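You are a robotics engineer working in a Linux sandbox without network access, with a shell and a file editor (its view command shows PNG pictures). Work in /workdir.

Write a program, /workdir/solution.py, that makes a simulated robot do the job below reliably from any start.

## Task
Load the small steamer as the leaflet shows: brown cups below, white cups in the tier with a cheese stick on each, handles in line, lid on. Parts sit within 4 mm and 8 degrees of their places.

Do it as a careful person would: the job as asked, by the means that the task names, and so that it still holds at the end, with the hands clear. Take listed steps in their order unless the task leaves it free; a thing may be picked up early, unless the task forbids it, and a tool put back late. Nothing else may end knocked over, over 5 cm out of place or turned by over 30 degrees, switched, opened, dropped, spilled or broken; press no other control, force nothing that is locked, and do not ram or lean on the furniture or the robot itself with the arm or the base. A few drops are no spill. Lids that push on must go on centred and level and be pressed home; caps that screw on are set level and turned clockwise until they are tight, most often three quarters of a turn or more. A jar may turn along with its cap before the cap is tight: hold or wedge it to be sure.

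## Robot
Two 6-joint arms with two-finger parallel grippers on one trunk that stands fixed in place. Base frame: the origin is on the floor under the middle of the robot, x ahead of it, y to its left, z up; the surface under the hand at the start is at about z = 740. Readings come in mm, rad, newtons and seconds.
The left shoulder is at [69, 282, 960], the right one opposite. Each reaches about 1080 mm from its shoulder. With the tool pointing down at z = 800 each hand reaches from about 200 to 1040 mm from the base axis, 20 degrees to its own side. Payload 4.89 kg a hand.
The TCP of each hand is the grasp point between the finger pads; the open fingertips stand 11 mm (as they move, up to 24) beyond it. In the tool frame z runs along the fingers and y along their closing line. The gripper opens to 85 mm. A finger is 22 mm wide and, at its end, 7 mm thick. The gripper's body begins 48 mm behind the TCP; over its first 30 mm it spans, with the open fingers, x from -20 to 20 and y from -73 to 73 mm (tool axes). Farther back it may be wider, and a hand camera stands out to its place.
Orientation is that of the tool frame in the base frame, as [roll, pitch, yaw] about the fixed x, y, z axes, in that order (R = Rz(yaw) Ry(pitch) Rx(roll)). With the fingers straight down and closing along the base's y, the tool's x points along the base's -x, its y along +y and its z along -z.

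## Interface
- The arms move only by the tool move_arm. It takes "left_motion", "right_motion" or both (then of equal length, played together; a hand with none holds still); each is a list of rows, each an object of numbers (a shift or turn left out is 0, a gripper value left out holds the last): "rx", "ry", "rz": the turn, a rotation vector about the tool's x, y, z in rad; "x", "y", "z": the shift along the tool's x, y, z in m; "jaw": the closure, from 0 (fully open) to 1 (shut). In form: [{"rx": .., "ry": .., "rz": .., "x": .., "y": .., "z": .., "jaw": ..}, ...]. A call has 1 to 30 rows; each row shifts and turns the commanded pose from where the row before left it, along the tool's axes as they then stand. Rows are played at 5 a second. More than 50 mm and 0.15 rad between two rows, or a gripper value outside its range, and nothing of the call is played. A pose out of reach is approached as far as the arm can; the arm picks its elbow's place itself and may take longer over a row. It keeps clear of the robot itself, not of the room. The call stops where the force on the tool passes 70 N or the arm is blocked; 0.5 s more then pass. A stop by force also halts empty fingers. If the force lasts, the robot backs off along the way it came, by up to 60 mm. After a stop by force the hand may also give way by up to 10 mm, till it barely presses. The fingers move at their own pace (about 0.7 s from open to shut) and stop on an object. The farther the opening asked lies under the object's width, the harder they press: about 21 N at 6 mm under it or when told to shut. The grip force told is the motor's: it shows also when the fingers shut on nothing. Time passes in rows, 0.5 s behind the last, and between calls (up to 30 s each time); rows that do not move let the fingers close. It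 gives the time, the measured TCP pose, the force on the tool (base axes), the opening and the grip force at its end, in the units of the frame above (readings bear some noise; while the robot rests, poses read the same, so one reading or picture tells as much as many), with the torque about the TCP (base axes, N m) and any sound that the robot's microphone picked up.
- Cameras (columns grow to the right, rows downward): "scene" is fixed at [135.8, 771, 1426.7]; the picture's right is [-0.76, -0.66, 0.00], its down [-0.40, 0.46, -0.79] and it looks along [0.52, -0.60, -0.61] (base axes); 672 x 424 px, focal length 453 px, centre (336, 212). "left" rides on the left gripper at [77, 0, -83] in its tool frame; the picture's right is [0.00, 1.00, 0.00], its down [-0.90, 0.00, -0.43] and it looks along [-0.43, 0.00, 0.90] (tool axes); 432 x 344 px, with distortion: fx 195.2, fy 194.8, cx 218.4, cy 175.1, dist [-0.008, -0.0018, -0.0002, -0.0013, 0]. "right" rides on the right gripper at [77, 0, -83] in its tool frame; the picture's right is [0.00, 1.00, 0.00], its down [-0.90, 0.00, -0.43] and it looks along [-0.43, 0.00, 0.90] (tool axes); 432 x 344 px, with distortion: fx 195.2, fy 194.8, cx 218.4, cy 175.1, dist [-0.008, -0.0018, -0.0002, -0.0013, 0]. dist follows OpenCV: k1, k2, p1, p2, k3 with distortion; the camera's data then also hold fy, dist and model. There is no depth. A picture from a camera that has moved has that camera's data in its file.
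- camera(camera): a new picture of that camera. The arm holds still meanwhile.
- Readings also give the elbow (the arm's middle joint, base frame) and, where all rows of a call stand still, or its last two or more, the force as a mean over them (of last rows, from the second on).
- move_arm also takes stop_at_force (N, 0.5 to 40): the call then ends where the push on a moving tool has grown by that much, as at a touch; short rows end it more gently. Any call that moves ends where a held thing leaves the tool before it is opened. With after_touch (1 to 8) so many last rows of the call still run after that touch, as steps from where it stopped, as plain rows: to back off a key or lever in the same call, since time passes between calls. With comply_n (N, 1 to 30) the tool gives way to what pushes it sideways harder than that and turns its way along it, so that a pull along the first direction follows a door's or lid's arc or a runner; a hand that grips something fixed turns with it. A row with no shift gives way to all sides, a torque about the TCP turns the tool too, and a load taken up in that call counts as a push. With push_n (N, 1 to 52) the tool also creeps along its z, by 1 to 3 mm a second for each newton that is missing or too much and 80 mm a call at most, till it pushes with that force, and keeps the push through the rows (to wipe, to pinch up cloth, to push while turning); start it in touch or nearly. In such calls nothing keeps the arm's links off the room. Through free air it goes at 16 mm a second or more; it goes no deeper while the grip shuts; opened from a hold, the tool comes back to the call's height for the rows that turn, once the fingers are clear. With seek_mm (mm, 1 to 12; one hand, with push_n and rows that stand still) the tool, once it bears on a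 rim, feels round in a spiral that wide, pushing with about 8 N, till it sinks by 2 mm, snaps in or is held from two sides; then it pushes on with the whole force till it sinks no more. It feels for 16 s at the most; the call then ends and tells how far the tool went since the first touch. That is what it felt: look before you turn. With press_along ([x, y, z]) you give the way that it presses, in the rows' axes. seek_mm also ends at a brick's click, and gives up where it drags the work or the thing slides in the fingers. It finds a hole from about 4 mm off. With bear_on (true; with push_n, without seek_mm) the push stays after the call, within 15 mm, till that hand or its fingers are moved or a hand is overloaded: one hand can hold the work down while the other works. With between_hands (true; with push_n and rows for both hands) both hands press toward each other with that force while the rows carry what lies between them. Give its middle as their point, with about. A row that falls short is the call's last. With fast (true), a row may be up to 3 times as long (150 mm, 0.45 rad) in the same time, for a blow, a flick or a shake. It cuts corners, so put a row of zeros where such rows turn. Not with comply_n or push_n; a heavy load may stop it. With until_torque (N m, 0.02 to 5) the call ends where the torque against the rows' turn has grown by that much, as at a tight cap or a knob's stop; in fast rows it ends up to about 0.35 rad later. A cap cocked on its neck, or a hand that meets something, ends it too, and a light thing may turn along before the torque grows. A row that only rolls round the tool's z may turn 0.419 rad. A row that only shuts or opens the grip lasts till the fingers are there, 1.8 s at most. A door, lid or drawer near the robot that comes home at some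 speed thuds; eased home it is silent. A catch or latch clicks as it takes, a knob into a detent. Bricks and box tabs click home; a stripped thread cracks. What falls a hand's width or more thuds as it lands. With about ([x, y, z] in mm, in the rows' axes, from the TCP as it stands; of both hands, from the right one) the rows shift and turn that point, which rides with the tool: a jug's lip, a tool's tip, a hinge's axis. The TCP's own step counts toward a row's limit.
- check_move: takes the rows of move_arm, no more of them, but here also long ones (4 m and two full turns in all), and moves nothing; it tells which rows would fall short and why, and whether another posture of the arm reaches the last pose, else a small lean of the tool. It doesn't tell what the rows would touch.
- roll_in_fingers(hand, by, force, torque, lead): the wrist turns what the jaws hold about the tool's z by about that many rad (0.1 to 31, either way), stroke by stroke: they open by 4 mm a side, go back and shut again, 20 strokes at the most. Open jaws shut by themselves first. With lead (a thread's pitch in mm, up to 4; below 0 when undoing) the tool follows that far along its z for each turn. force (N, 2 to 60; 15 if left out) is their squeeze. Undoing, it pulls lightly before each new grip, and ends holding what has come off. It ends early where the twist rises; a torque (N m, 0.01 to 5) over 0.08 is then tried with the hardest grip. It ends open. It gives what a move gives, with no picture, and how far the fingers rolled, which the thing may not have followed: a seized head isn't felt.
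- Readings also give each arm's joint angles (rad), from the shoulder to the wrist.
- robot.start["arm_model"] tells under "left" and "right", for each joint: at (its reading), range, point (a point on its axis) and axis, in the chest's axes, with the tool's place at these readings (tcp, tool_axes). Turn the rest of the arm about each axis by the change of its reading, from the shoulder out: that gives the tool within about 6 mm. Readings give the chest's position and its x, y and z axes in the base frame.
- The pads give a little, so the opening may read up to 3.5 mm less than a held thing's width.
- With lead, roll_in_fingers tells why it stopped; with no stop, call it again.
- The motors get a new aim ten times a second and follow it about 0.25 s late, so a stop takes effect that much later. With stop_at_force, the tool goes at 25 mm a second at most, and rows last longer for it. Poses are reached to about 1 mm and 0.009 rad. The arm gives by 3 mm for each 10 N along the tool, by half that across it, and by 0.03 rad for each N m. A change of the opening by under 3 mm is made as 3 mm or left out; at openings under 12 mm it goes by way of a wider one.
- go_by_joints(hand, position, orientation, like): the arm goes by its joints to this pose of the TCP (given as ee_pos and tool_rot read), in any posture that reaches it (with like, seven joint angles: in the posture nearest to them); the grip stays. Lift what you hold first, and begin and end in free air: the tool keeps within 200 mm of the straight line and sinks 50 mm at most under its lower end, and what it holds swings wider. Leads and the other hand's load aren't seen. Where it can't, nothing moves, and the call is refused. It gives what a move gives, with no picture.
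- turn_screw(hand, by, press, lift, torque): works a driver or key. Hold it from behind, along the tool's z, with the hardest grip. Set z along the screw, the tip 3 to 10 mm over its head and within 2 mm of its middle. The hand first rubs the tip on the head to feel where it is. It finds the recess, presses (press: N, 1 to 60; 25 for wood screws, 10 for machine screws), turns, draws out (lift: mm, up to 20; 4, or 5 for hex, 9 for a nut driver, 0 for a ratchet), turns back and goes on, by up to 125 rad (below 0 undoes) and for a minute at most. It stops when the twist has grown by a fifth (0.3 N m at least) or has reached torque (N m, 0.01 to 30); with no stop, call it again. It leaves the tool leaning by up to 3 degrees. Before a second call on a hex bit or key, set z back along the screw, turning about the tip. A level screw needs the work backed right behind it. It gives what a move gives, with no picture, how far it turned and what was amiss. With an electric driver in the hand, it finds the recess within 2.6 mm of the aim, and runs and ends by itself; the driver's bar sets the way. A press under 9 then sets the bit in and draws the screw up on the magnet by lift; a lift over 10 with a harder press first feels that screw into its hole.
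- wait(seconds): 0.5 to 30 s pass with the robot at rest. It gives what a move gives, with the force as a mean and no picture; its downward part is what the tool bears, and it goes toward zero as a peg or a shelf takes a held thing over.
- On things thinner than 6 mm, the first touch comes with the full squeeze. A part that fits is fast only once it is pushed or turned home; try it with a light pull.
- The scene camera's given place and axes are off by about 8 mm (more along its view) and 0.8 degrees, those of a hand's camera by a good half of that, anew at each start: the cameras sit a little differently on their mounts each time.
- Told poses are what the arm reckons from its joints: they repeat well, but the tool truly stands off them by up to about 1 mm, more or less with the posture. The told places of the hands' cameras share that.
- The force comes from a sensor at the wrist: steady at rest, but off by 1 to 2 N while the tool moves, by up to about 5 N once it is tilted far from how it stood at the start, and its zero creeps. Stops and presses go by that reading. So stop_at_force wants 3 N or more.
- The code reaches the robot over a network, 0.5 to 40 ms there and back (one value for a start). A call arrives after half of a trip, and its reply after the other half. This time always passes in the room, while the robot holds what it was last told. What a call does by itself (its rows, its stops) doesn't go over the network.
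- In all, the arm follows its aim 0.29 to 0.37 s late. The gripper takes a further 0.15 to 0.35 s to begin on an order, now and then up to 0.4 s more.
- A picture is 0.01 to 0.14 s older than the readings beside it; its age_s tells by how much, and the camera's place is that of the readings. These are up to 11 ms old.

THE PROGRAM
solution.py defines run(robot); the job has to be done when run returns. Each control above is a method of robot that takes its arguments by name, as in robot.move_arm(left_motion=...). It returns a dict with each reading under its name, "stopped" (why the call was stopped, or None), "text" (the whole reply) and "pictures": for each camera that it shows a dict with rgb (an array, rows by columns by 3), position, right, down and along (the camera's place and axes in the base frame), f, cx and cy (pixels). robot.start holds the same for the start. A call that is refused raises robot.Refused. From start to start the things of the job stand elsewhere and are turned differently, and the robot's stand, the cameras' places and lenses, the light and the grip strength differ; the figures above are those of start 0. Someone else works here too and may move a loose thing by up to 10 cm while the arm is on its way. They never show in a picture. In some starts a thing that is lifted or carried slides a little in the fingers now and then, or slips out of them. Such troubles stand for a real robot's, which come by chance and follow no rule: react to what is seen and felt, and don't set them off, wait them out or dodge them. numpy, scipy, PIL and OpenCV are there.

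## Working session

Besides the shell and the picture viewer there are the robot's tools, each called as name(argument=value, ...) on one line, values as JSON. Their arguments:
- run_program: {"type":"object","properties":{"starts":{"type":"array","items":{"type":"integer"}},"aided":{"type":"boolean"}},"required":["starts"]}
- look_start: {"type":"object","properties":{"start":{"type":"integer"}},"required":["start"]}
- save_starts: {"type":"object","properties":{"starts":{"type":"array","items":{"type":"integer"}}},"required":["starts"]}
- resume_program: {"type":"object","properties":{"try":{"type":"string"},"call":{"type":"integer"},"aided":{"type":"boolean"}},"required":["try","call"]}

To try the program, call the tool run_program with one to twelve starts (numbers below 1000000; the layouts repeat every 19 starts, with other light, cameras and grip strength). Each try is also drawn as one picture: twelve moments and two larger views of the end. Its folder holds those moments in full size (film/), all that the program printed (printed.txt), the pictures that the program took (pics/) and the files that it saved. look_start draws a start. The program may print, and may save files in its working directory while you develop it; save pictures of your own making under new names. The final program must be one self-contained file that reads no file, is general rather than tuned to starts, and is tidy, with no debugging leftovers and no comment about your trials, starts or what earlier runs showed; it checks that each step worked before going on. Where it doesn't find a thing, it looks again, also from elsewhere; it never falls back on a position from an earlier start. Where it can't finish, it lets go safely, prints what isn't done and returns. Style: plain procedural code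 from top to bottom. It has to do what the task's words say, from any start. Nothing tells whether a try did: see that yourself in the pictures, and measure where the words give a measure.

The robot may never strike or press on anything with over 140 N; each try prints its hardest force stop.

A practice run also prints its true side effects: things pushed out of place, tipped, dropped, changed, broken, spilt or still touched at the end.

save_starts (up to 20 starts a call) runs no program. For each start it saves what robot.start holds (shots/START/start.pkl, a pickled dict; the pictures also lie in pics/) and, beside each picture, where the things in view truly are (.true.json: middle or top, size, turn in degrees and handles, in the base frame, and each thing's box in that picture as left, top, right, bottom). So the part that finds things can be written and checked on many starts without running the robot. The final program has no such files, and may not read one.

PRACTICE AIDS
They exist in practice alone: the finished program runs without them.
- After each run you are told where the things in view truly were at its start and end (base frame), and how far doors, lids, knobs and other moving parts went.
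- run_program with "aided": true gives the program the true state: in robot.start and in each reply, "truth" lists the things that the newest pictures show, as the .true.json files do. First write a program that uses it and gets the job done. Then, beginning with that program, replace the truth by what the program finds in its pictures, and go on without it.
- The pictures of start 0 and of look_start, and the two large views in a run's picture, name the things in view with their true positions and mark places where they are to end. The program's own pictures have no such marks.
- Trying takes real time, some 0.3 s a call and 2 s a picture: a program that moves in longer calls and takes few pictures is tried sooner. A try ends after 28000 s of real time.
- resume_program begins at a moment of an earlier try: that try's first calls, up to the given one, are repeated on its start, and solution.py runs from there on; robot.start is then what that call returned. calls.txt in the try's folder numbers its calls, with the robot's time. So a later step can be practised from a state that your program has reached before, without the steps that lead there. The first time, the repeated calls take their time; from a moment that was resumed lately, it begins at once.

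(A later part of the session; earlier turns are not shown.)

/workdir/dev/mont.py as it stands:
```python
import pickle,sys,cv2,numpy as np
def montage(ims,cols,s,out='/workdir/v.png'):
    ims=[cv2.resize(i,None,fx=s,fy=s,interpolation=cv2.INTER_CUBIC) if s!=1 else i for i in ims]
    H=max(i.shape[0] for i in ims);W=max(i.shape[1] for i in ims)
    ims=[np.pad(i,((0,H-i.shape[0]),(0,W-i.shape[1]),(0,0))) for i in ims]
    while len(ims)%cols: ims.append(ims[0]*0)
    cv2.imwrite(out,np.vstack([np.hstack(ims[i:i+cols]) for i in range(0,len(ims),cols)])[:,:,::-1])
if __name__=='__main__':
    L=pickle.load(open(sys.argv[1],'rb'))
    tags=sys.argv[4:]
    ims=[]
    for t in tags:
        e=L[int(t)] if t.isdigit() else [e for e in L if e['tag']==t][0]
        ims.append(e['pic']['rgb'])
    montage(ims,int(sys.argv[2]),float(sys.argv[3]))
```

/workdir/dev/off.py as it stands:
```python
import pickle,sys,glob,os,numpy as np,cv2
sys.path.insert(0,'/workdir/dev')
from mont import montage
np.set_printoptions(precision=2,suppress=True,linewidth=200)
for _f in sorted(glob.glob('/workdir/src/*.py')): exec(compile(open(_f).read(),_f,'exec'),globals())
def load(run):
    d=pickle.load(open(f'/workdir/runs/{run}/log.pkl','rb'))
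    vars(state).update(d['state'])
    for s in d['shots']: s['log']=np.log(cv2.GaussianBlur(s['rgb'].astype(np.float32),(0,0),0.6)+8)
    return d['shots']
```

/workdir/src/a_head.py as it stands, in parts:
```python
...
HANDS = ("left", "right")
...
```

View /workdir/v.png

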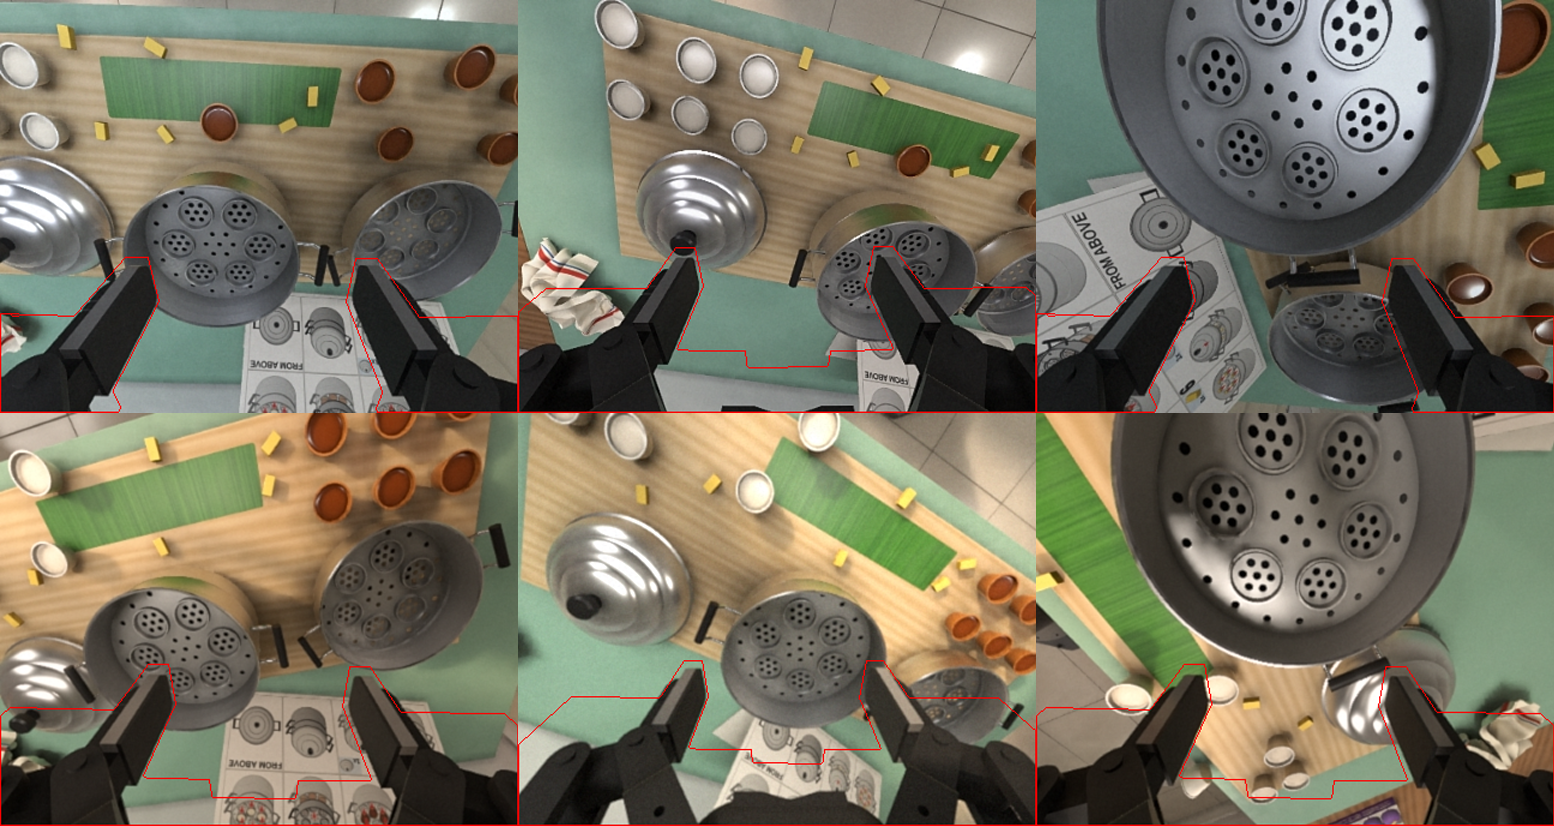

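```bash
cd /workdir; cat > t7.py <<'E'
exec(open('/workdir/dev/off.py').read())
import json
def feats(rgb):
    l=np.log(cv2.GaussianBlur(rgb.astype(np.float32),(0,0),0.6)+8)
    return np.dstack([l[...,0]-l[...,1],l[...,1]-l[...,2],l.mean(-1)])
acc={}
for s in range(19):
    d=pickle.load(open(f'shots/{s}/start.pkl','rb'))
    for h in HANDS:
        F=feats(d['pictures'][h]['rgb']); T=json.load(open(f'shots/{s}/pics/000_{h}.true.json'))['things']
        w=[]
        for t in T:
            if 'box' in t and 'steamer' not in t['name']:
                l,tp,r,b=t['box']; w.append(F[max(tp-12,0):b+12,max(l-12,0):r+12].reshape(-1,3))
        w=np.vstack(w); w=w[(w[:,0]>.03)&(w[:,0]<.4)&(w[:,1]>.1)&(w[:,1]<.6)&(w[:,2]>4)]; wood=np.median(w,0)
        acc.setdefault('wood abs',[]).append(wood)
        for t in T:
            if 'box' in t and 'steamer' not in t['name'] and t['tilt']==0:
                l,tp,r,b=t['box']; x,y=(l+r)//2,(tp+b)//2
                if l<2 or tp<2 or r>429 or y>200: continue
                acc.setdefault(t['name'],[]).append(np.median(F[y-1:y+2,x-1:x+2].reshape(-1,3),0)-wood)
for k,v in acc.items():
    print(k,len(v)); print(np.percentile(np.array(v),[0,3,25,50,75,97,100],axis=0).T)
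ims=[]
for run,idx in (('006_start9',(1,3)),('006_start6',(1,3))):
  S=load(run)
  for i in idx:
    F=feats(S[i]['rgb']); ims.append(np.clip(np.dstack([(F[...,0]+.3)*220,(F[...,1])*220,(.45-F[...,1])*500]),0,255).astype(np.uint8))
for e in pickle.load(open('runs/005_start0/log.pkl','rb')):
    if e['tag'] in ('whover','wheld','shover','sheld','sdone'):
        F=feats(e['pic']['rgb']); ims.append(np.clip(np.dstack([(F[...,0]+.3)*220,(F[...,1])*220,(.45-F[...,1])*500]),0,255).astype(np.uint8))
montage(ims,3,1.1)
E
python3 t7.py
```

```text
wood abs 38
[[0.09 0.09 0.13 0.15 0.16 0.2  0.25]
 [0.18 0.19 0.22 0.25 0.27 0.32 0.37]
 [4.63 4.66 4.75 4.9  4.99 5.21 5.23]]
brown batter cup 92
[[-0.07  0.45  0.49  0.51  0.53  0.55  0.59]
 [-0.22  0.28  0.4   0.45  0.5   0.6   0.65]
 [-1.19 -1.14 -0.97 -0.9  -0.83 -0.72  0.5 ]]
cheese stick 120
[[-0.16 -0.12 -0.02 -0.    0.01  0.03  0.04]
 [ 0.3   0.34  0.4   0.42  0.45  0.51  0.55]
 [-0.03  0.01  0.11  0.21  0.32  0.44  0.47]]
white batter cup 86
[[-0.25 -0.16 -0.11 -0.1  -0.09 -0.07 -0.07]
 [-0.24 -0.24 -0.17 -0.17 -0.16 -0.14 -0.14]
 [ 0.14  0.28  0.35  0.4   0.47  0.7   0.71]]
```

View /workdir/v.png

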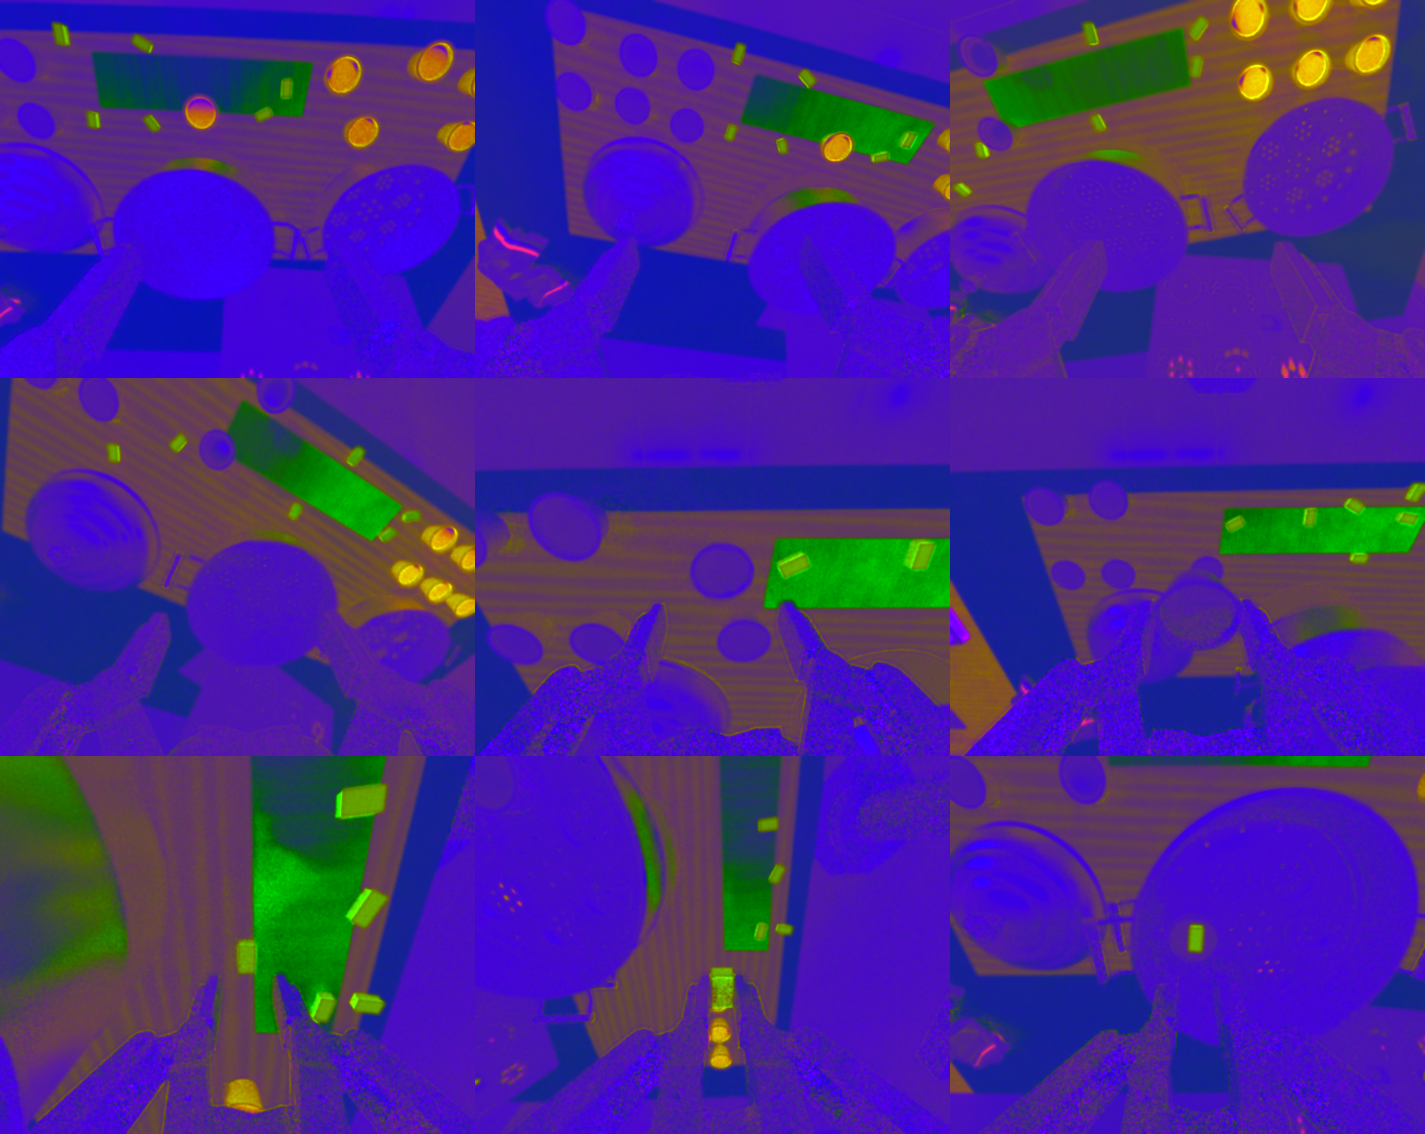

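```bash
cd /workdir && ls -la . src dev runs && cat src/a_head.py
```

```text
.:
total 16952
drwxr-xr-x  8 agent agent    4096 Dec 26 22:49 .
drwxr-xr-x 22 root  root     4096 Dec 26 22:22 ..
drwxr-xr-x  2 agent agent    4096 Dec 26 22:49 dev
drwxr-xr-x  2 agent agent    4096 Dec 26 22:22 pics
drwxr-xr-x  9 agent agent    4096 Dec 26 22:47 runs
drwxr-xr-x 21 agent agent    4096 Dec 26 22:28 shots
-rw-r--r--  1 agent agent   25891 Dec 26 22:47 solution.py
drwxr-xr-x  2 agent agent    4096 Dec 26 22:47 src
drwxr-xr-x  3 agent agent    4096 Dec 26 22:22 start0
-rw-r--r--  1 agent agent     553 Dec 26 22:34 t1.py
-rw-r--r--  1 agent agent     833 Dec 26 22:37 t2.py
-rw-r--r--  1 agent agent     856 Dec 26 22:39 t3.py
-rw-r--r--  1 agent agent    1250 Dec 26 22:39 t4.py
-rw-r--r--  1 agent agent    2008 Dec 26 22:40 t5.py
-rw-r--r--  1 agent agent    1282 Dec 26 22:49 t6.py
-rw-r--r--  1 agent agent    1707 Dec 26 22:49 t7.py
-rw-r--r--  1 agent agent     604 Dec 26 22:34 t_cams.py
-rw-r--r--  1 agent agent 2343856 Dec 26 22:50 v.png
-rw-r--r--  1 agent agent  547576 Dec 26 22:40 v1.png
-rw-r--r--  1 agent agent 1823869 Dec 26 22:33 v_a.png
-rw-r--r--  1 agent agent 2727478 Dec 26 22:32 v_all0.png
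-rw-r--r--  1 agent agent 2820237 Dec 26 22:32 v_all1.png
-rw-r--r--  1 agent agent 2778470 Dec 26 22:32 v_all2.png
-rw-r--r--  1 agent agent  473754 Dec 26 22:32 v_all3.png
-rw-r--r--  1 agent agent 1752808 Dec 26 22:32 v_leaf.png
-rw-r--r--  1 agent agent 1980135 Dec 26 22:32 v_scene.png

dev:
total 44
drwxr-xr-x 2 agent agent 4096 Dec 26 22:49 .
drwxr-xr-x 8 agent agent 4096 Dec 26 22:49 ..
-rw-r--r-- 1 agent agent  746 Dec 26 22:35 mont.py
-rw-r--r-- 1 agent agent  496 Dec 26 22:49 off.py
-rw-r--r-- 1 agent agent 3466 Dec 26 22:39 vlib.py
-rw-r--r-- 1 agent agent 1189 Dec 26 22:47 wrap.py
-rw-r--r-- 1 agent agent 1467 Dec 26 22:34 x1.py
-rw-r--r-- 1 agent agent 1607 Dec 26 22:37 x2.py
-rw-r--r-- 1 agent agent 3163 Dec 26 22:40 x3.py
-rw-r--r-- 1 agent agent 1097 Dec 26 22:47 x4.py
-rw-r--r-- 1 agent agent 2068 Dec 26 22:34 xlib.py

runs:
total 36
drwxr-xr-x 9 agent agent 4096 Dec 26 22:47 .
drwxr-xr-x 8 agent agent 4096 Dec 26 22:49 ..
drwxr-xr-x 3 agent agent 4096 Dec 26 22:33 002_start8
drwxr-xr-x 4 agent agent 4096 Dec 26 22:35 003_start0
drwxr-xr-x 4 agent agent 4096 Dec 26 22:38 004_start0
drwxr-xr-x 4 agent agent 4096 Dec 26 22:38 004_start11
drwxr-xr-x 4 agent agent 4096 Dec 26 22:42 005_start0
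drwxr-xr-x 4 agent agent 4096 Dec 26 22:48 006_start6
drwxr-xr-x 4 agent agent 4096 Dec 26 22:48 006_start9

src:
total 36
drwxr-xr-x 2 agent agent  4096 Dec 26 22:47 .
drwxr-xr-x 8 agent agent  4096 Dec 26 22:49 ..
-rw-r--r-- 1 agent agent 12366 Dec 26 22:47 a_head.py
-rw-r--r-- 1 agent agent 11239 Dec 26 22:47 b_cam.py
"""Load the small steamer in the leaflet's order.

Six brown cups go into the rings of the pot, the tier goes on with its handles in line, six white cups go into
its rings, a cheese stick is laid on each of them along the circle of cups, and the lid goes on.

Lengths are in mm and angles in degrees. A thing is a dict of its kind, its origin p and its axes R. The origin
is the middle of its foot, or for the pot and the tier the middle of the perforated plate.
"""
from types import SimpleNamespace

import cv2
import numpy as np
from scipy.optimize import least_squares, minimize
from scipy.spatial.transform import Rotation

HANDS = ("left", "right")
X, Y, Z = np.eye(3)

# The robot.
ARM_REACH = 808.0
ARM_OFFSET = {"left": -134.0, "right": 134.0}
WRIST_LINK, WRIST_TO_TCP = 100.0, 242.0
ROLL_LIMIT = 171.0
FULL_OPENING = 85.0

# The things.
TABLE_Z = 740.0
BOARD_HALF, BOARD_THICKNESS = np.array([200.0, 460.0]), 12.0
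PLATE_HEIGHT = {"pot": 69.6, "tier": 3.6}
RIM_OVER_PLATE = {"pot": 55.4, "tier": 62.4}
TIER_OVER_POT = 49.0
RIM_RADIUS, HANDLE_RADIUS, SEAT_RADIUS = 110.5, 142.0, 60.0
CUP_HEIGHT, CUP_RIM, CUP_MOUTH, CUP_FOOT, BATTER_HEIGHT = 30.0, 24.3, 22.1, 18.5, 25.0
CUP_LYING_TILT = 81.0
STICK_SIZE = np.array([13.0, 24.0, 11.0])
LID_RADIUS, LID_SKIRT, LID_HEIGHT = 111.0, 8.0, 109.0
KNOB_RADIUS, KNOB_MIDDLE = 16.5, 101.0

state = SimpleNamespace()


class Trouble(Exception):
    """A step did not work out."""


# ---------------------------------------------------------------- geometry

def turn(axis, degrees):
    """Rotation matrix, or a stack of them, about a unit axis."""
    return Rotation.from_rotvec(np.multiply.outer(np.radians(degrees), axis)).as_matrix()


def circle(radius, degrees, z=0.0):
    a = np.radians(degrees)
    return np.stack(np.broadcast_arrays(radius * np.cos(a), radius * np.sin(a), z), -1)


def heading(v):
    return np.degrees(np.arctan2(v[..., 1], v[..., 0]))


def wrap(degrees, period=360.0):
    return (degrees + period / 2) % period - period / 2


def length(v):
    return np.linalg.norm(v, axis=-1)


def gap(a, b):
    """Distance as seen from above."""
    return length(np.asarray(a)[..., :2] - np.asarray(b)[..., :2])


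def swing(a, b):
    """Rotation vector that takes the unit vector a to b by the shortest way."""
    axis = np.cross(a, b)
    return axis * np.arctan2(length(axis), a @ b) / max(length(axis), 1e-9)


def placed(points, p, R):
    """Points of a body at one pose, or at a stack of poses."""
    return np.asarray(p)[..., None, :] + points @ np.swapaxes(R, -1, -2)


def thing(kind, p, R):
    return {"kind": kind, "p": np.array(p, float), "R": np.array(R, float)}


def yaw_of(item):
    return heading(item["R"][:, 0])


def tilt_of(item):
    return np.degrees(np.arccos(np.clip(item["R"][2, 2], -1, 1)))


def pointing_down(yaw, tilt):
    """Tool axes with a level closing line; a positive tilt lowers the camera."""
    return turn(Z, yaw) @ turn(Y, -np.asarray(tilt)) @ np.diag([-1.0, 1.0, -1.0])


def board_distance(points):
    """Distance outside the board's outline as seen from above; negative within it."""
    local = (np.asarray(points) - state.board["p"]) @ state.board["R"]
    return (abs(local[..., :2]) - BOARD_HALF).max(-1)


# ---------------------------------------------------------------- reach and clearance

def arm_posture(hand, p, R):
    """How far the arm is stretched, its wrist roll and where its wrist joints are, for tool poses."""
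    wrist = p - WRIST_TO_TCP * R[..., 2]
    out = wrist - state.shoulder[hand]
    plane = heading(out) - np.degrees(np.arcsin(np.clip(ARM_OFFSET[hand] / length(out[..., :2]), -1, 1)))
    across = circle(1.0, plane + 90)
    link = np.cross(R[..., 2], across)
    link /= length(link)[..., None]
    inner = wrist - WRIST_LINK * link
    forearm_end = inner - ARM_OFFSET[hand] * across
    roll = np.degrees(np.arctan2((link * R[..., 1]).sum(-1), -(link * R[..., 0]).sum(-1)))
    return length(forearm_end - state.shoulder[hand]), roll, np.stack([inner, forearm_end], -2)


def reachable(hand, p, R, spare=0.0):
    stretch, roll, _ = arm_posture(hand, p, R)
    return (stretch < ARM_REACH - spare) & (stretch > 220) & (abs(roll) < ROLL_LIMIT - spare / 2)


def fingertip(opening):
    """How far the fingertips stand beyond the TCP; the fingers' links carry them forward as they close."""
    return 11 + 0.92 * (np.sqrt(57.15 ** 2 - (opening / 2 - 4.9) ** 2) - 43)


def hand_balls(opening):
    """The hand as balls (x, y, z, radius) in the tool frame."""
    tip, half = fingertip(opening), opening / 2
    bend = np.arccos((half - 4.9) / 57.15) - 0.853
    knuckle = np.array([30.6 + 31.8 * np.cos(bend - 0.13), -83.4 + 31.8 * np.sin(bend - 0.13)])
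    joint = np.array([half + 25, tip - 51])
    finger = [(x, half + 6, z, 1) for x in (-10, -5, 0, 5, 10) for z in np.linspace(tip - 1, tip - 37, 7)]
    for a, b, x, radius in (((half + 8, tip - 43), joint, 7, 7), (joint, knuckle, 7, 8),
                            ((half + 8, tip - 45), (13, -77), 13, 7)):
        finger += [(side * x, y, z, radius) for y, z in np.linspace(a, b, 4) for side in (-1, 1)]
    body = [(0, 0, -98, 38), (0, 0, -130, 40), (0, 0, -165, 42), (0, 0, -205, 50), (0, 0, -242, 60),
            (82, 0, -94, 22), (58, 0, -112, 12), (-46, 0, -103, 25)]
    return np.vstack([finger, np.array(finger) * [1, -1, 1, 1], body])


def outline(item):
    """A thing as upright rings (x, y, radius, half width, top); a ring of radius 0 is a solid post."""
    kind, p, R = item["kind"], item["p"], item["R"]
    x, y, z = p
    if kind in RIM_OVER_PLATE:
        top = z + RIM_OVER_PLATE[kind]
        handles = [(side * r, t, 0) for side in (-1, 1) for r in (122, HANDLE_RADIUS) for t in (-26, -9, 9, 26)]
        return ([(x, y, RIM_RADIUS - 2, 2, top), (x, y, 0, RIM_RADIUS, z + 3)]
                + [(*h[:2], 0, 10, top - 4) for h in placed(np.array(handles), p, R)])
    if kind == "lid":
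        steps = ((LID_RADIUS, 30), (100, 48), (82, 64), (58, 77), (30, 81), (KNOB_RADIUS, LID_HEIGHT))
        return [(x, y, 0, radius, z + top) for radius, top in steps]
    if kind == "stick":
        return [(*q[:2], 0, 8, q[2] + 6) for q in placed(np.array([[0, -6, 5.5], [0, 6, 5.5]]), p, R)]
    middle = p + R[:, 2] * CUP_HEIGHT / 2
    lean = np.sin(np.radians(tilt_of(item)))
    return [(*middle[:2], 0, CUP_RIM + 4 * lean, middle[2] + CUP_HEIGHT / 2 + 12 * lean)]


def obstacles(without=None):
    rings = [(0, 0, 0, 1e5, state.table)]
    for item in state.things:
        if item is not without:
            rings += outline(item)
    return np.array(rings, float)


def balls_at(hand, p, R, balls):
    """Middles and radii of the hand's balls and of the wrist joints at a stack of tool poses."""
    centres = np.concatenate([placed(balls[:, :3], p, R), arm_posture(hand, p, R)[2]], -2)
    return centres, np.append(balls[:, 3], [62, 62])


def beside(centres, rings):
    """Distance of each point from each ring as seen from above."""
    away = np.hypot(centres[..., 0, None] - rings[:, 0], centres[..., 1, None] - rings[:, 1])
    return abs(away - rings[:, 2]) - rings[:, 3]


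def clearance(hand, p, R, opening, rings):
    """Least room around the hand at each of a stack of tool poses, and on the way straight down to it."""
    centres, radii = balls_at(hand, p, R, hand_balls(opening))
    side = np.concatenate([beside(centres, rings), board_distance(centres)[..., None]], -1)
    over = centres[..., 2, None] - np.append(rings[:, 4], state.board["p"][2])
    room = np.where((side > 0) & (over > 0), np.hypot(side, over), np.maximum(side, over))
    return (room.min(-1) - radii).min(-1)


# ---------------------------------------------------------------- moving

def tool_pose(hand):
    axes = Rotation.from_euler("xyz", state.reading[hand + "_tool_rot"]).as_matrix()
    return np.array(state.reading[hand + "_ee_pos"], float), axes


def opening_of(hand):
    return state.reading[hand + "_opening"]


def move_through(hand, poses, step=45.0, opening=None, **options):
    """Move along straight lines through the poses. Returns why the robot stopped early, or None."""
    p, R = tool_pose(hand)
    rows = []
    for to_p, to_R in poses:
        twist = Rotation.from_matrix(R.T @ to_R).as_rotvec()
        count = int(max(length(to_p - p) / step, length(twist) / 0.145)) + 1
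        for _ in range(count):
            shift = R.T @ (to_p - p) / count / 1000
            rows.append(dict(zip(("x", "y", "z", "rx", "ry", "rz"), map(float, [*shift, *twist / count]))))
            R = R @ Rotation.from_rotvec(twist / count).as_matrix()
        p = to_p
    if opening is not None:
        rows[0]["jaw"] = float(np.clip(1 - opening / FULL_OPENING, 0, 1))
    for first in range(0, len(rows), 30):
        state.reading = state.robot.move_arm(**{hand + "_motion": rows[first:first + 30]}, **options)
        if state.reading["stopped"]:
            return state.reading["stopped"]
    return None


def set_opening(hand, opening):
    row = {"jaw": float(np.clip(1 - opening / FULL_OPENING, 0, 1))}
    state.reading = state.robot.move_arm(**{hand + "_motion": [row]})


def route(hand, start, goal, balls, rings, axis):
    """Poses that lead from start to goal above everything, or None.

    The hand twists about the given axis, which rides with it, so that a load that is upright stays so.
    """
    (p0, R0), (p1, R1) = start, goal
    lean = swing(axis, R1 @ R0.T @ axis)
    rest = Rotation.from_rotvec(lean).inv() * Rotation.from_matrix(R1 @ R0.T)
    short = np.degrees(rest.as_rotvec() @ axis)
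    inward = circle(1.0, heading(state.shoulder[hand] - (p0 + p1) / 2))
    floor = state.board["p"][2] + (LID_HEIGHT + 15 if gap(p0, p1) > 60 else 0)
    for bulge in (0, 60, 120, 200):
        for twist in (short, short - np.copysign(360, short)):
            steps = int(max((gap(p0, p1) + 2 * bulge) / 35, (abs(twist) + np.degrees(length(lean))) / 8)) + 2
            s = np.linspace(0, 1, steps)
            R = Rotation.from_rotvec(np.outer(s, lean)).as_matrix() @ turn(axis, s * twist) @ R0
            p = p0 + np.outer(s, p1 - p0) + np.outer(np.sin(np.pi * s) * bulge, inward)
            centres, radii = balls_at(hand, p, R, balls)
            near = beside(centres, rings) < radii[:, None] + 25
            tops = np.maximum(np.where(near, rings[:, 4] + 15, 0).max(-1), floor)
            needed = p[:, 2] + (tops + radii - centres[..., 2]).max(-1)
            needed = np.max([needed, np.append(needed[1:], 0), np.append(0, needed[:-1])], 0)
            p[:, 2] = np.maximum(p[:, 2], needed)
            roll = arm_posture(hand, p, R)[1]
            if reachable(hand, p, R)[1:].all() and abs(np.diff(roll)).max() < 90:
                return list(zip(p, R))
    return None


def travel(hand, p, R, opening=None, load=None):
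    """Go up, across and down to a pose; load is the held thing, in the tool frame."""
    start = tool_pose(hand)
    balls = hand_balls(max(opening_of(hand), opening or 0))
    if load:
        balls = np.vstack([balls, load_balls(load)])
    rings = obstacles()
    rings[:, 3] += rings[:, 2]
    rings[:, 2] = 0
    poses = route(hand, start, (p, R), balls, rings, start[1] @ (load["R"][:, 2] if load else Z))
    if poses is None:
        raise Trouble(f"the {hand} hand has no way to {np.round(p)}")
    step = 36.0 if load else 48.0
    stopped = poses[0][0][2] > start[0][2] + 4 and move_through(hand, poses[:1], step)
    stopped = stopped or move_through(hand, poses[1:], step, opening)
    stopped = stopped or poses[-1][0][2] > p[2] + 1 and move_through(hand, [(p, R)], step)
    if stopped or length(tool_pose(hand)[0] - p) > 8:
        raise Trouble(f"the {hand} hand did not get to {np.round(p)}: {stopped}")


def load_balls(load):
    radius = {"tier": HANDLE_RADIUS, "lid": LID_RADIUS, "stick": 10.0}.get(load["kind"], CUP_RIM)
    disc = np.vstack([circle(radius * share, np.arange(0, 360, 20)) for share in (0.5, 1)])
    return np.column_stack([placed(disc, load["p"], load["R"]), np.full(len(disc), 4.0)])


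def park(hand):
    place = state.shoulder[hand] + [340, -ARM_OFFSET[hand] * 0.6, 110]
    if length(tool_pose(hand)[0] - place) > 10:
        travel(hand, place, pointing_down(-ARM_OFFSET[hand] / 5, 0), FULL_OPENING)


def use(hand):
    """Make room for one hand by parking the other."""
    park(HANDS[1 - HANDS.index(hand)])
```

```bash
cd /workdir && cat src/b_cam.py && cat dev/wrap.py dev/x4.py dev/off.py dev/mont.py
```

```text
# ---------------------------------------------------------------- cameras

def told_mount(hand):
    """Place and axes of a hand's camera in the tool frame, as the robot tells them."""
    picture = state.robot.start["pictures"][hand]
    p, R = tool_pose(hand)
    axes = np.column_stack([picture["right"], picture["down"], picture["along"]])
    return R.T @ (picture["position"] - p), Rotation.from_matrix(R.T @ axes).as_matrix()


def snap(hand):
    """A picture with the tool's pose; "log" holds the logarithms of its colours."""
    picture = state.robot.camera(camera=hand)["pictures"][hand]
    p, R = tool_pose(hand)
    return {"hand": hand, "p": p, "R": R, "opening": opening_of(hand),
            "log": np.log(cv2.GaussianBlur(picture["rgb"].astype(np.float32), (0, 0), 0.6) + 8),
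            "focal": np.array([picture["f"], picture.get("fy", picture["f"])]),
            "centre": np.array([picture["cx"], picture["cy"]]),
            "dist": np.array(picture.get("dist", np.zeros(5)), float)}


def camera_pose(shot):
    p, R = state.mount[shot["hand"]]
    return shot["p"] + shot["R"] @ p, shot["R"] @ R


def project(shot, points):
    eye, axes = camera_pose(shot)
    q = (points - eye) @ axes
    depth = np.maximum(q[..., 2], 0.4 * length(q))
    x, y = q[..., 0] / depth, q[..., 1] / depth
    k1, k2, p1, p2, k3 = shot["dist"]
    r2 = x * x + y * y
    radial = 1 + r2 * (k1 + r2 * (k2 + r2 * k3))
    bent = [x * radial + 2 * p1 * x * y + p2 * (r2 + 2 * x * x), y * radial + p1 * (r2 + 2 * y * y) + 2 * p2 * x * y]
    return np.stack(bent, -1) * shot["focal"] + shot["centre"]


def on_level(shot, pixels, z):
    """Where the rays through pixels meet the level z."""
    eye, axes = camera_pose(shot)
    flat = (np.reshape(pixels, (-1, 1, 2)) - shot["centre"]) / shot["focal"]
    flat = cv2.undistortPoints(flat, np.eye(3), shot["dist"]).reshape(-1, 2)
    rays = np.column_stack([flat, np.ones(len(flat))]) @ axes.T
    return eye + rays * (z - eye[2]) / np.minimum(rays[:, 2:], -0.05)


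def sample(shot, image, points, outside=None):
    """Values of an image at a table of points in space; beyond its edge the edge's values, or outside."""
    pixels = project(shot, points).astype(np.float32)
    border = cv2.BORDER_REPLICATE if outside is None else cv2.BORDER_CONSTANT
    return cv2.remap(image, pixels, None, cv2.INTER_LINEAR, borderMode=border, borderValue=outside or 0)


def plane_grid(p, R, half, step):
    u = np.arange(-half, half + step / 2, step)
    return p + u[None, :, None] * R[:, 0] + u[:, None, None] * R[:, 1]


def unhidden(shot):
    """Mask of the pixels that the hand itself does not cover."""
    mask = np.ones(shot["log"].shape[:2], np.float32)
    tip, half = fingertip(shot["opening"]), shot["opening"] / 2
    boxes = [((-21, 21), (-40, 40), (-62, -48))]
    for side in (-1, 1):
        boxes.append(((-12, 12), (side * (half - 1), side * (half + 8)), (tip - 40, tip + 1)))
        boxes.append(((-21, 21), (side * (half - 1), side * (half + 33)), (-62, tip - 35)))
        boxes.append(((-21, 21), (side * 10, side * 72), (-70, tip - 55)))
    for box in boxes:
        corners = placed(np.array(np.meshgrid(*box)).reshape(3, -1).T, shot["p"], shot["R"])
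        cv2.fillConvexPoly(mask, cv2.convexHull(project(shot, corners).astype(np.int32)), 0)
    return mask


def viewpoints(hand, target, distance):
    """Reachable, free tool poses from which the target shows above the fingers, and how steep each view is."""
    eye, axes = state.mount[hand]
    lean, spin, aim = (a.ravel() for a in np.meshgrid(np.arange(-20.0, 51, 5), np.arange(-165.0, 166, 15), (12.0, 24.0)))
    out = heading(target - state.shoulder[hand]) - np.degrees(ARM_OFFSET[hand] / gap(target, state.shoulder[hand]))
    R = pointing_down(out, lean) @ turn(Z, spin)
    sight = (R @ axes @ turn(X, aim))[..., 2]
    p = target - distance * sight - R @ eye
    good = reachable(hand, p, R, 8) & (sight[:, 2] < -0.6)
    p, R, sight = p[good], R[good], sight[good]
    good = clearance(hand, p, R, FULL_OPENING, obstacles()) > 20
    return p[good], R[good], np.degrees(np.arccos(-sight[good, 2]))


def look_at(hand, target, distance, avoid=()):
    """Take a picture of a place from nearly straight above, with the hand turned unlike in the shots to avoid."""
    use(hand)
    p, R, slant = viewpoints(hand, target, distance)
    if len(p) == 0:
        raise Trouble(f"the {hand} hand cannot look at {np.round(target)}")
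    cost = slant + 0.06 * abs(arm_posture(hand, p, R)[1] - arm_posture(hand, *tool_pose(hand))[1])
    if avoid:
        unlike = [np.degrees(Rotation.from_matrix(R @ shot["R"].T).magnitude()) for shot in avoid]
        cost -= np.min(unlike, 0)
    best = np.argmin(cost)
    travel(hand, p[best], R[best], FULL_OPENING)
    return snap(hand)


# ---------------------------------------------------------------- the pot and the tier

SIX = np.arange(0.0, 360, 60)
HOLES = np.vstack([np.zeros(3), circle(20, SIX), circle(94, np.arange(0, 360, 20))]
                  + [np.vstack([seat, seat + circle(12.5, SIX)]) for seat in circle(SEAT_RADIUS, SIX)])


def spot_map(shot, grid, step):
    """How much each point of a grid looks like a hole: a round spot that is darker or redder than the metal."""
    patch = sample(shot, shot["log"], grid)
    spots = 0
    for channel in (-patch[..., 2], patch[..., 0] - patch[..., 2]):
        smooth = cv2.GaussianBlur(channel, (0, 0), 1.9 / step)
        xx, yy, xy = (cv2.Sobel(smooth, -1, *order) / step ** 2 for order in ((2, 0), (0, 2), (1, 1)))
        spots = spots + np.maximum(-(xx + yy) / 2 - np.hypot((xx - yy) / 2, xy), 0)
    return spots * sample(shot, unhidden(shot), grid, 0)


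def search_plate(shot, kind, around, half):
    """Best match of the hole pattern on the level of a point, and its score; the yaw holds up to sixths of a turn."""
    step, size = 1.25, 78
    grid = plane_grid(around, np.eye(3), half + size * step, step)
    spots = cv2.GaussianBlur(np.minimum(spot_map(shot, grid, step) / 0.05, 1), (0, 0), 0.8)
    spots -= cv2.GaussianBlur(spots, (0, 0), 5)
    best = (-np.inf, None)
    for yaw in np.arange(0, 60, 2.0):
        cells = np.round(HOLES @ turn(Z, yaw).T / step).astype(int) + size
        pattern = np.zeros((2 * size + 1, 2 * size + 1), np.float32)
        pattern[cells[:, 1], cells[:, 0]] = 1 / len(HOLES)
        _, score, _, (col, row) = cv2.minMaxLoc(cv2.matchTemplate(spots, pattern, cv2.TM_CCORR))
        if score > best[0]:
            best = (score, thing(kind, grid[row + size, col + size], turn(Z, yaw)))
    return best


def find_holes(shot, plate, within):
    """Numbers and pixels of the holes that show near where the plate's pose puts them."""
    step, half = 0.5, 106
    spots = spot_map(shot, plane_grid(plate["p"], plate["R"], half, step), step)
    reach, offsets = int(within / step), np.arange(-6, 7)
    numbers, found = [], []
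    for number, (col, row) in enumerate(np.round((HOLES[:, :2] + half) / step).astype(int)):
        window = spots[row - reach:row + reach + 1, col - reach:col + reach + 1]
        peak = np.array(np.unravel_index(window.argmax(), window.shape)) - reach
        if window.max() > 0.04 and abs(peak).max() < reach:
            row, col = row + peak[0], col + peak[1]
            weight = np.maximum(spots[row - 6:row + 7, col - 6:col + 7] - 0.3 * window.max(), 0)
            middle = np.array([weight.sum(0) @ offsets, weight.sum(1) @ offsets]) / weight.sum() + (col, row)
            numbers.append(number)
            found.append([*(middle * step - half), 0])
    return np.array(numbers, int), project(shot, placed(np.reshape(found, (-1, 3)), plate["p"], plate["R"]))


def shifted(item, change):
    """A thing moved by (x, y, z) and turned by a rotation vector in degrees."""
    return thing(item["kind"], item["p"] + change[:3], Rotation.from_rotvec(change[3:], True).as_matrix() @ item["R"])


def fit_plate(shot, plate, leeway):
    """The plate's pose from its holes, and the numbers of those that agree; leeway holds six spreads."""
    fitted, agreeing = plate, np.array([], int)
    for within in (5.0, 2.5):
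        numbers, pixels = find_holes(shot, fitted, within)
        if len(numbers) < 6:
            return plate, numbers[:0]

        def misfit(change):
            moved = shifted(plate, change)
            return np.append(project(shot, placed(HOLES[numbers], moved["p"], moved["R"])) - pixels,
                             0.4 * change / leeway)

        fit = least_squares(misfit, np.zeros(6), loss="soft_l1", f_scale=0.4)
        fitted = shifted(plate, fit.x)
        agreeing = numbers[length(fit.fun[:-6].reshape(-1, 2)) < 0.9]
    return fitted, agreeing


def line_up_with_handles(shots, plate):
    """Of the three ways to read the hole pattern, the one that has dark handles on its x axis."""
    bars = np.array([(side * HANDLE_RADIUS, t, RIM_OVER_PLATE[plate["kind"]] - 11)
                     for side in (-1, 1) for t in np.linspace(-24, 24, 9)])
    options = turn(Z, SIX[:3]) @ plate["R"]
    darkness = 0
    for shot in shots:
        light = shot["log"].mean(-1)
        on, inside, outside = (placed(bars * [scale, 1, 1], plate["p"], options) for scale in (1, 0.9, 1.1))
        around = np.minimum(sample(shot, light, inside), sample(shot, light, outside))
        seen = np.min([sample(shot, unhidden(shot), points, 0) for points in (on, inside, outside)], 0)
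        darkness = darkness + (np.clip(around - sample(shot, light, on), -0.3, 1) * seen).mean(1)
    return thing(plate["kind"], plate["p"], options[np.argmax(darkness)])


def calibrate(hand, pot):
    """Fit the camera's true mount to views of the pot's plate from several sides; returns the pot's pose."""
    told, shots, sightings = state.mount[hand], [], []
    for distance in (260, 210, 240, 200, 270, 220, 250, 230):
        shot = look_at(hand, pot["p"], distance, shots)
        shots.append(shot)
        guess = max((search_plate(shot, "pot", pot["p"] + dz * Z, 25) for dz in (-10, -5, 0, 5, 10)),
                    key=lambda match: match[0])[1]
        guess["R"] = turn(Z, yaw_of(pot) + wrap(yaw_of(guess) - yaw_of(pot), 60))
        plate, agreeing = fit_plate(shot, guess, np.array([10, 10, 10, 2, 2, 5]))
        if len(agreeing) >= 30:
            sightings.append((shot, *find_holes(shot, plate, 2.0)))
        if len(sightings) == 6:
            break
    if len(sightings) < 4:
        raise Trouble(f"the {hand} camera does not see the pot's plate well enough")

    def misfit(change):
        state.mount[hand] = (told[0] + change[:3], told[1] @ Rotation.from_rotvec(change[3:6], True).as_matrix())
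        moved = shifted(pot, np.array([*change[6:9], 0, 0, change[9]]))
        errors = [project(shot, placed(HOLES[numbers], moved["p"], moved["R"])) - pixels
                  for shot, numbers, pixels in sightings]
        return np.vstack(errors).ravel()

    fit = least_squares(misfit, np.zeros(10), loss="soft_l1", f_scale=0.4)
    if np.median(abs(misfit(fit.x))) > 0.5:
        state.mount[hand] = told
        raise Trouble(f"the {hand} camera's views of the pot do not agree")
    return line_up_with_handles(shots, shifted(pot, np.array([*fit.x[6:9], 0, 0, fit.x[9]])))



# ======== development harness ========
import pickle as _pickle, time as _time, traceback as _tb
np.set_printoptions(precision=1, suppress=True, linewidth=200)
_LOG = []
_snap = snap
def snap(hand):
    import sys
    s = _snap(hand)
    f = sys._getframe(1); tag = f.f_code.co_name + '<' + f.f_back.f_code.co_name
    s['id'] = len(_LOG)
    e = {k: v for k, v in s.items() if k != 'log'}
    e.update(rgb=state.robot.last['pictures'][hand]['rgb'], truth=state.robot.last.get('truth'), tag=tag, t=state.reading['time_s'],
             call=state.robot.n, things=_pickle.loads(_pickle.dumps(state.things)), mount=dict(state.mount))
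    _LOG.append(e)
    return s
class _Spy:
    def __init__(s, r): s.r = r; s.start = r.start; s.Refused = r.Refused; s.n = 0
    def __getattr__(s, k):
        f = getattr(s.r, k)
        def g(**kw):
            s.n += 1
            s.last = f(**kw); return s.last
        return g
_run = run
def run(robot):
    try:
        _run(_Spy(robot))
    finally:
        print('cpu', round(_time.process_time(), 1))
        _pickle.dump(dict(shots=_LOG, state={k: v for k, v in vars(state).items() if k not in ('robot', 'reading')}), open('log.pkl', 'wb'))

def run(robot):
    state.robot, state.reading = robot, robot.start
    state.shoulder = {h: np.add(robot.start["arm_model"][h]["point"][0], robot.start["chest position"]) for h in HANDS}
    state.mount = {h: told_mount(h) for h in HANDS}
    state.table = TABLE_Z
    state.board = thing("board", [750, 0, TABLE_Z + BOARD_THICKNESS], np.eye(3))
    state.things = []
    shots = []
    for hand, ys in (("left", (400, 130)), ("right", (-400, -130))):
        for y in ys:
            shots.append(look_at(hand, np.array([730.0, y, 752]), 380))
    for kind in ("pot", "tier"):
        m = [search_plate(s, kind, np.array([800, s["p"][1], 752 + PLATE_HEIGHT[kind]]), 260) for s in shots]
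        print(kind, [(round(a, 3), b["p"][:2]) for a, b in m])
        state.things.append(max(m, key=lambda a: a[0])[1])
    for hand in ("right", "left"):
        state.things[0] = calibrate(hand, state.things[0])
        print(hand, state.things[0]["p"], round(yaw_of(state.things[0]),1), state.mount[hand][0])
    print([(t["centre"], t["yaw"]) for t in robot.start["truth"] if "pot" in t["name"]][:1])
import pickle,sys,glob,os,numpy as np,cv2
sys.path.insert(0,'/workdir/dev')
from mont import montage
np.set_printoptions(precision=2,suppress=True,linewidth=200)
for _f in sorted(glob.glob('/workdir/src/*.py')): exec(compile(open(_f).read(),_f,'exec'),globals())
def load(run):
    d=pickle.load(open(f'/workdir/runs/{run}/log.pkl','rb'))
    vars(state).update(d['state'])
    for s in d['shots']: s['log']=np.log(cv2.GaussianBlur(s['rgb'].astype(np.float32),(0,0),0.6)+8)
    return d['shots']
import pickle,sys,cv2,numpy as np
def montage(ims,cols,s,out='/workdir/v.png'):
    ims=[cv2.resize(i,None,fx=s,fy=s,interpolation=cv2.INTER_CUBIC) if s!=1 else i for i in ims]
    H=max(i.shape[0] for i in ims);W=max(i.shape[1] for i in ims)
    ims=[np.pad(i,((0,H-i.shape[0]),(0,W-i.shape[1]),(0,0))) for i in ims]
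    while len(ims)%cols: ims.append(ims[0]*0)
    cv2.imwrite(out,np.vstack([np.hstack(ims[i:i+cols]) for i in range(0,len(ims),cols)])[:,:,::-1])
if __name__=='__main__':
    L=pickle.load(open(sys.argv[1],'rb'))
    tags=sys.argv[4:]
    ims=[]
    for t in tags:
        e=L[int(t)] if t.isdigit() else [e for e in L if e['tag']==t][0]
        ims.append(e['pic']['rgb'])
    montage(ims,int(sys.argv[2]),float(sys.argv[3]))
```

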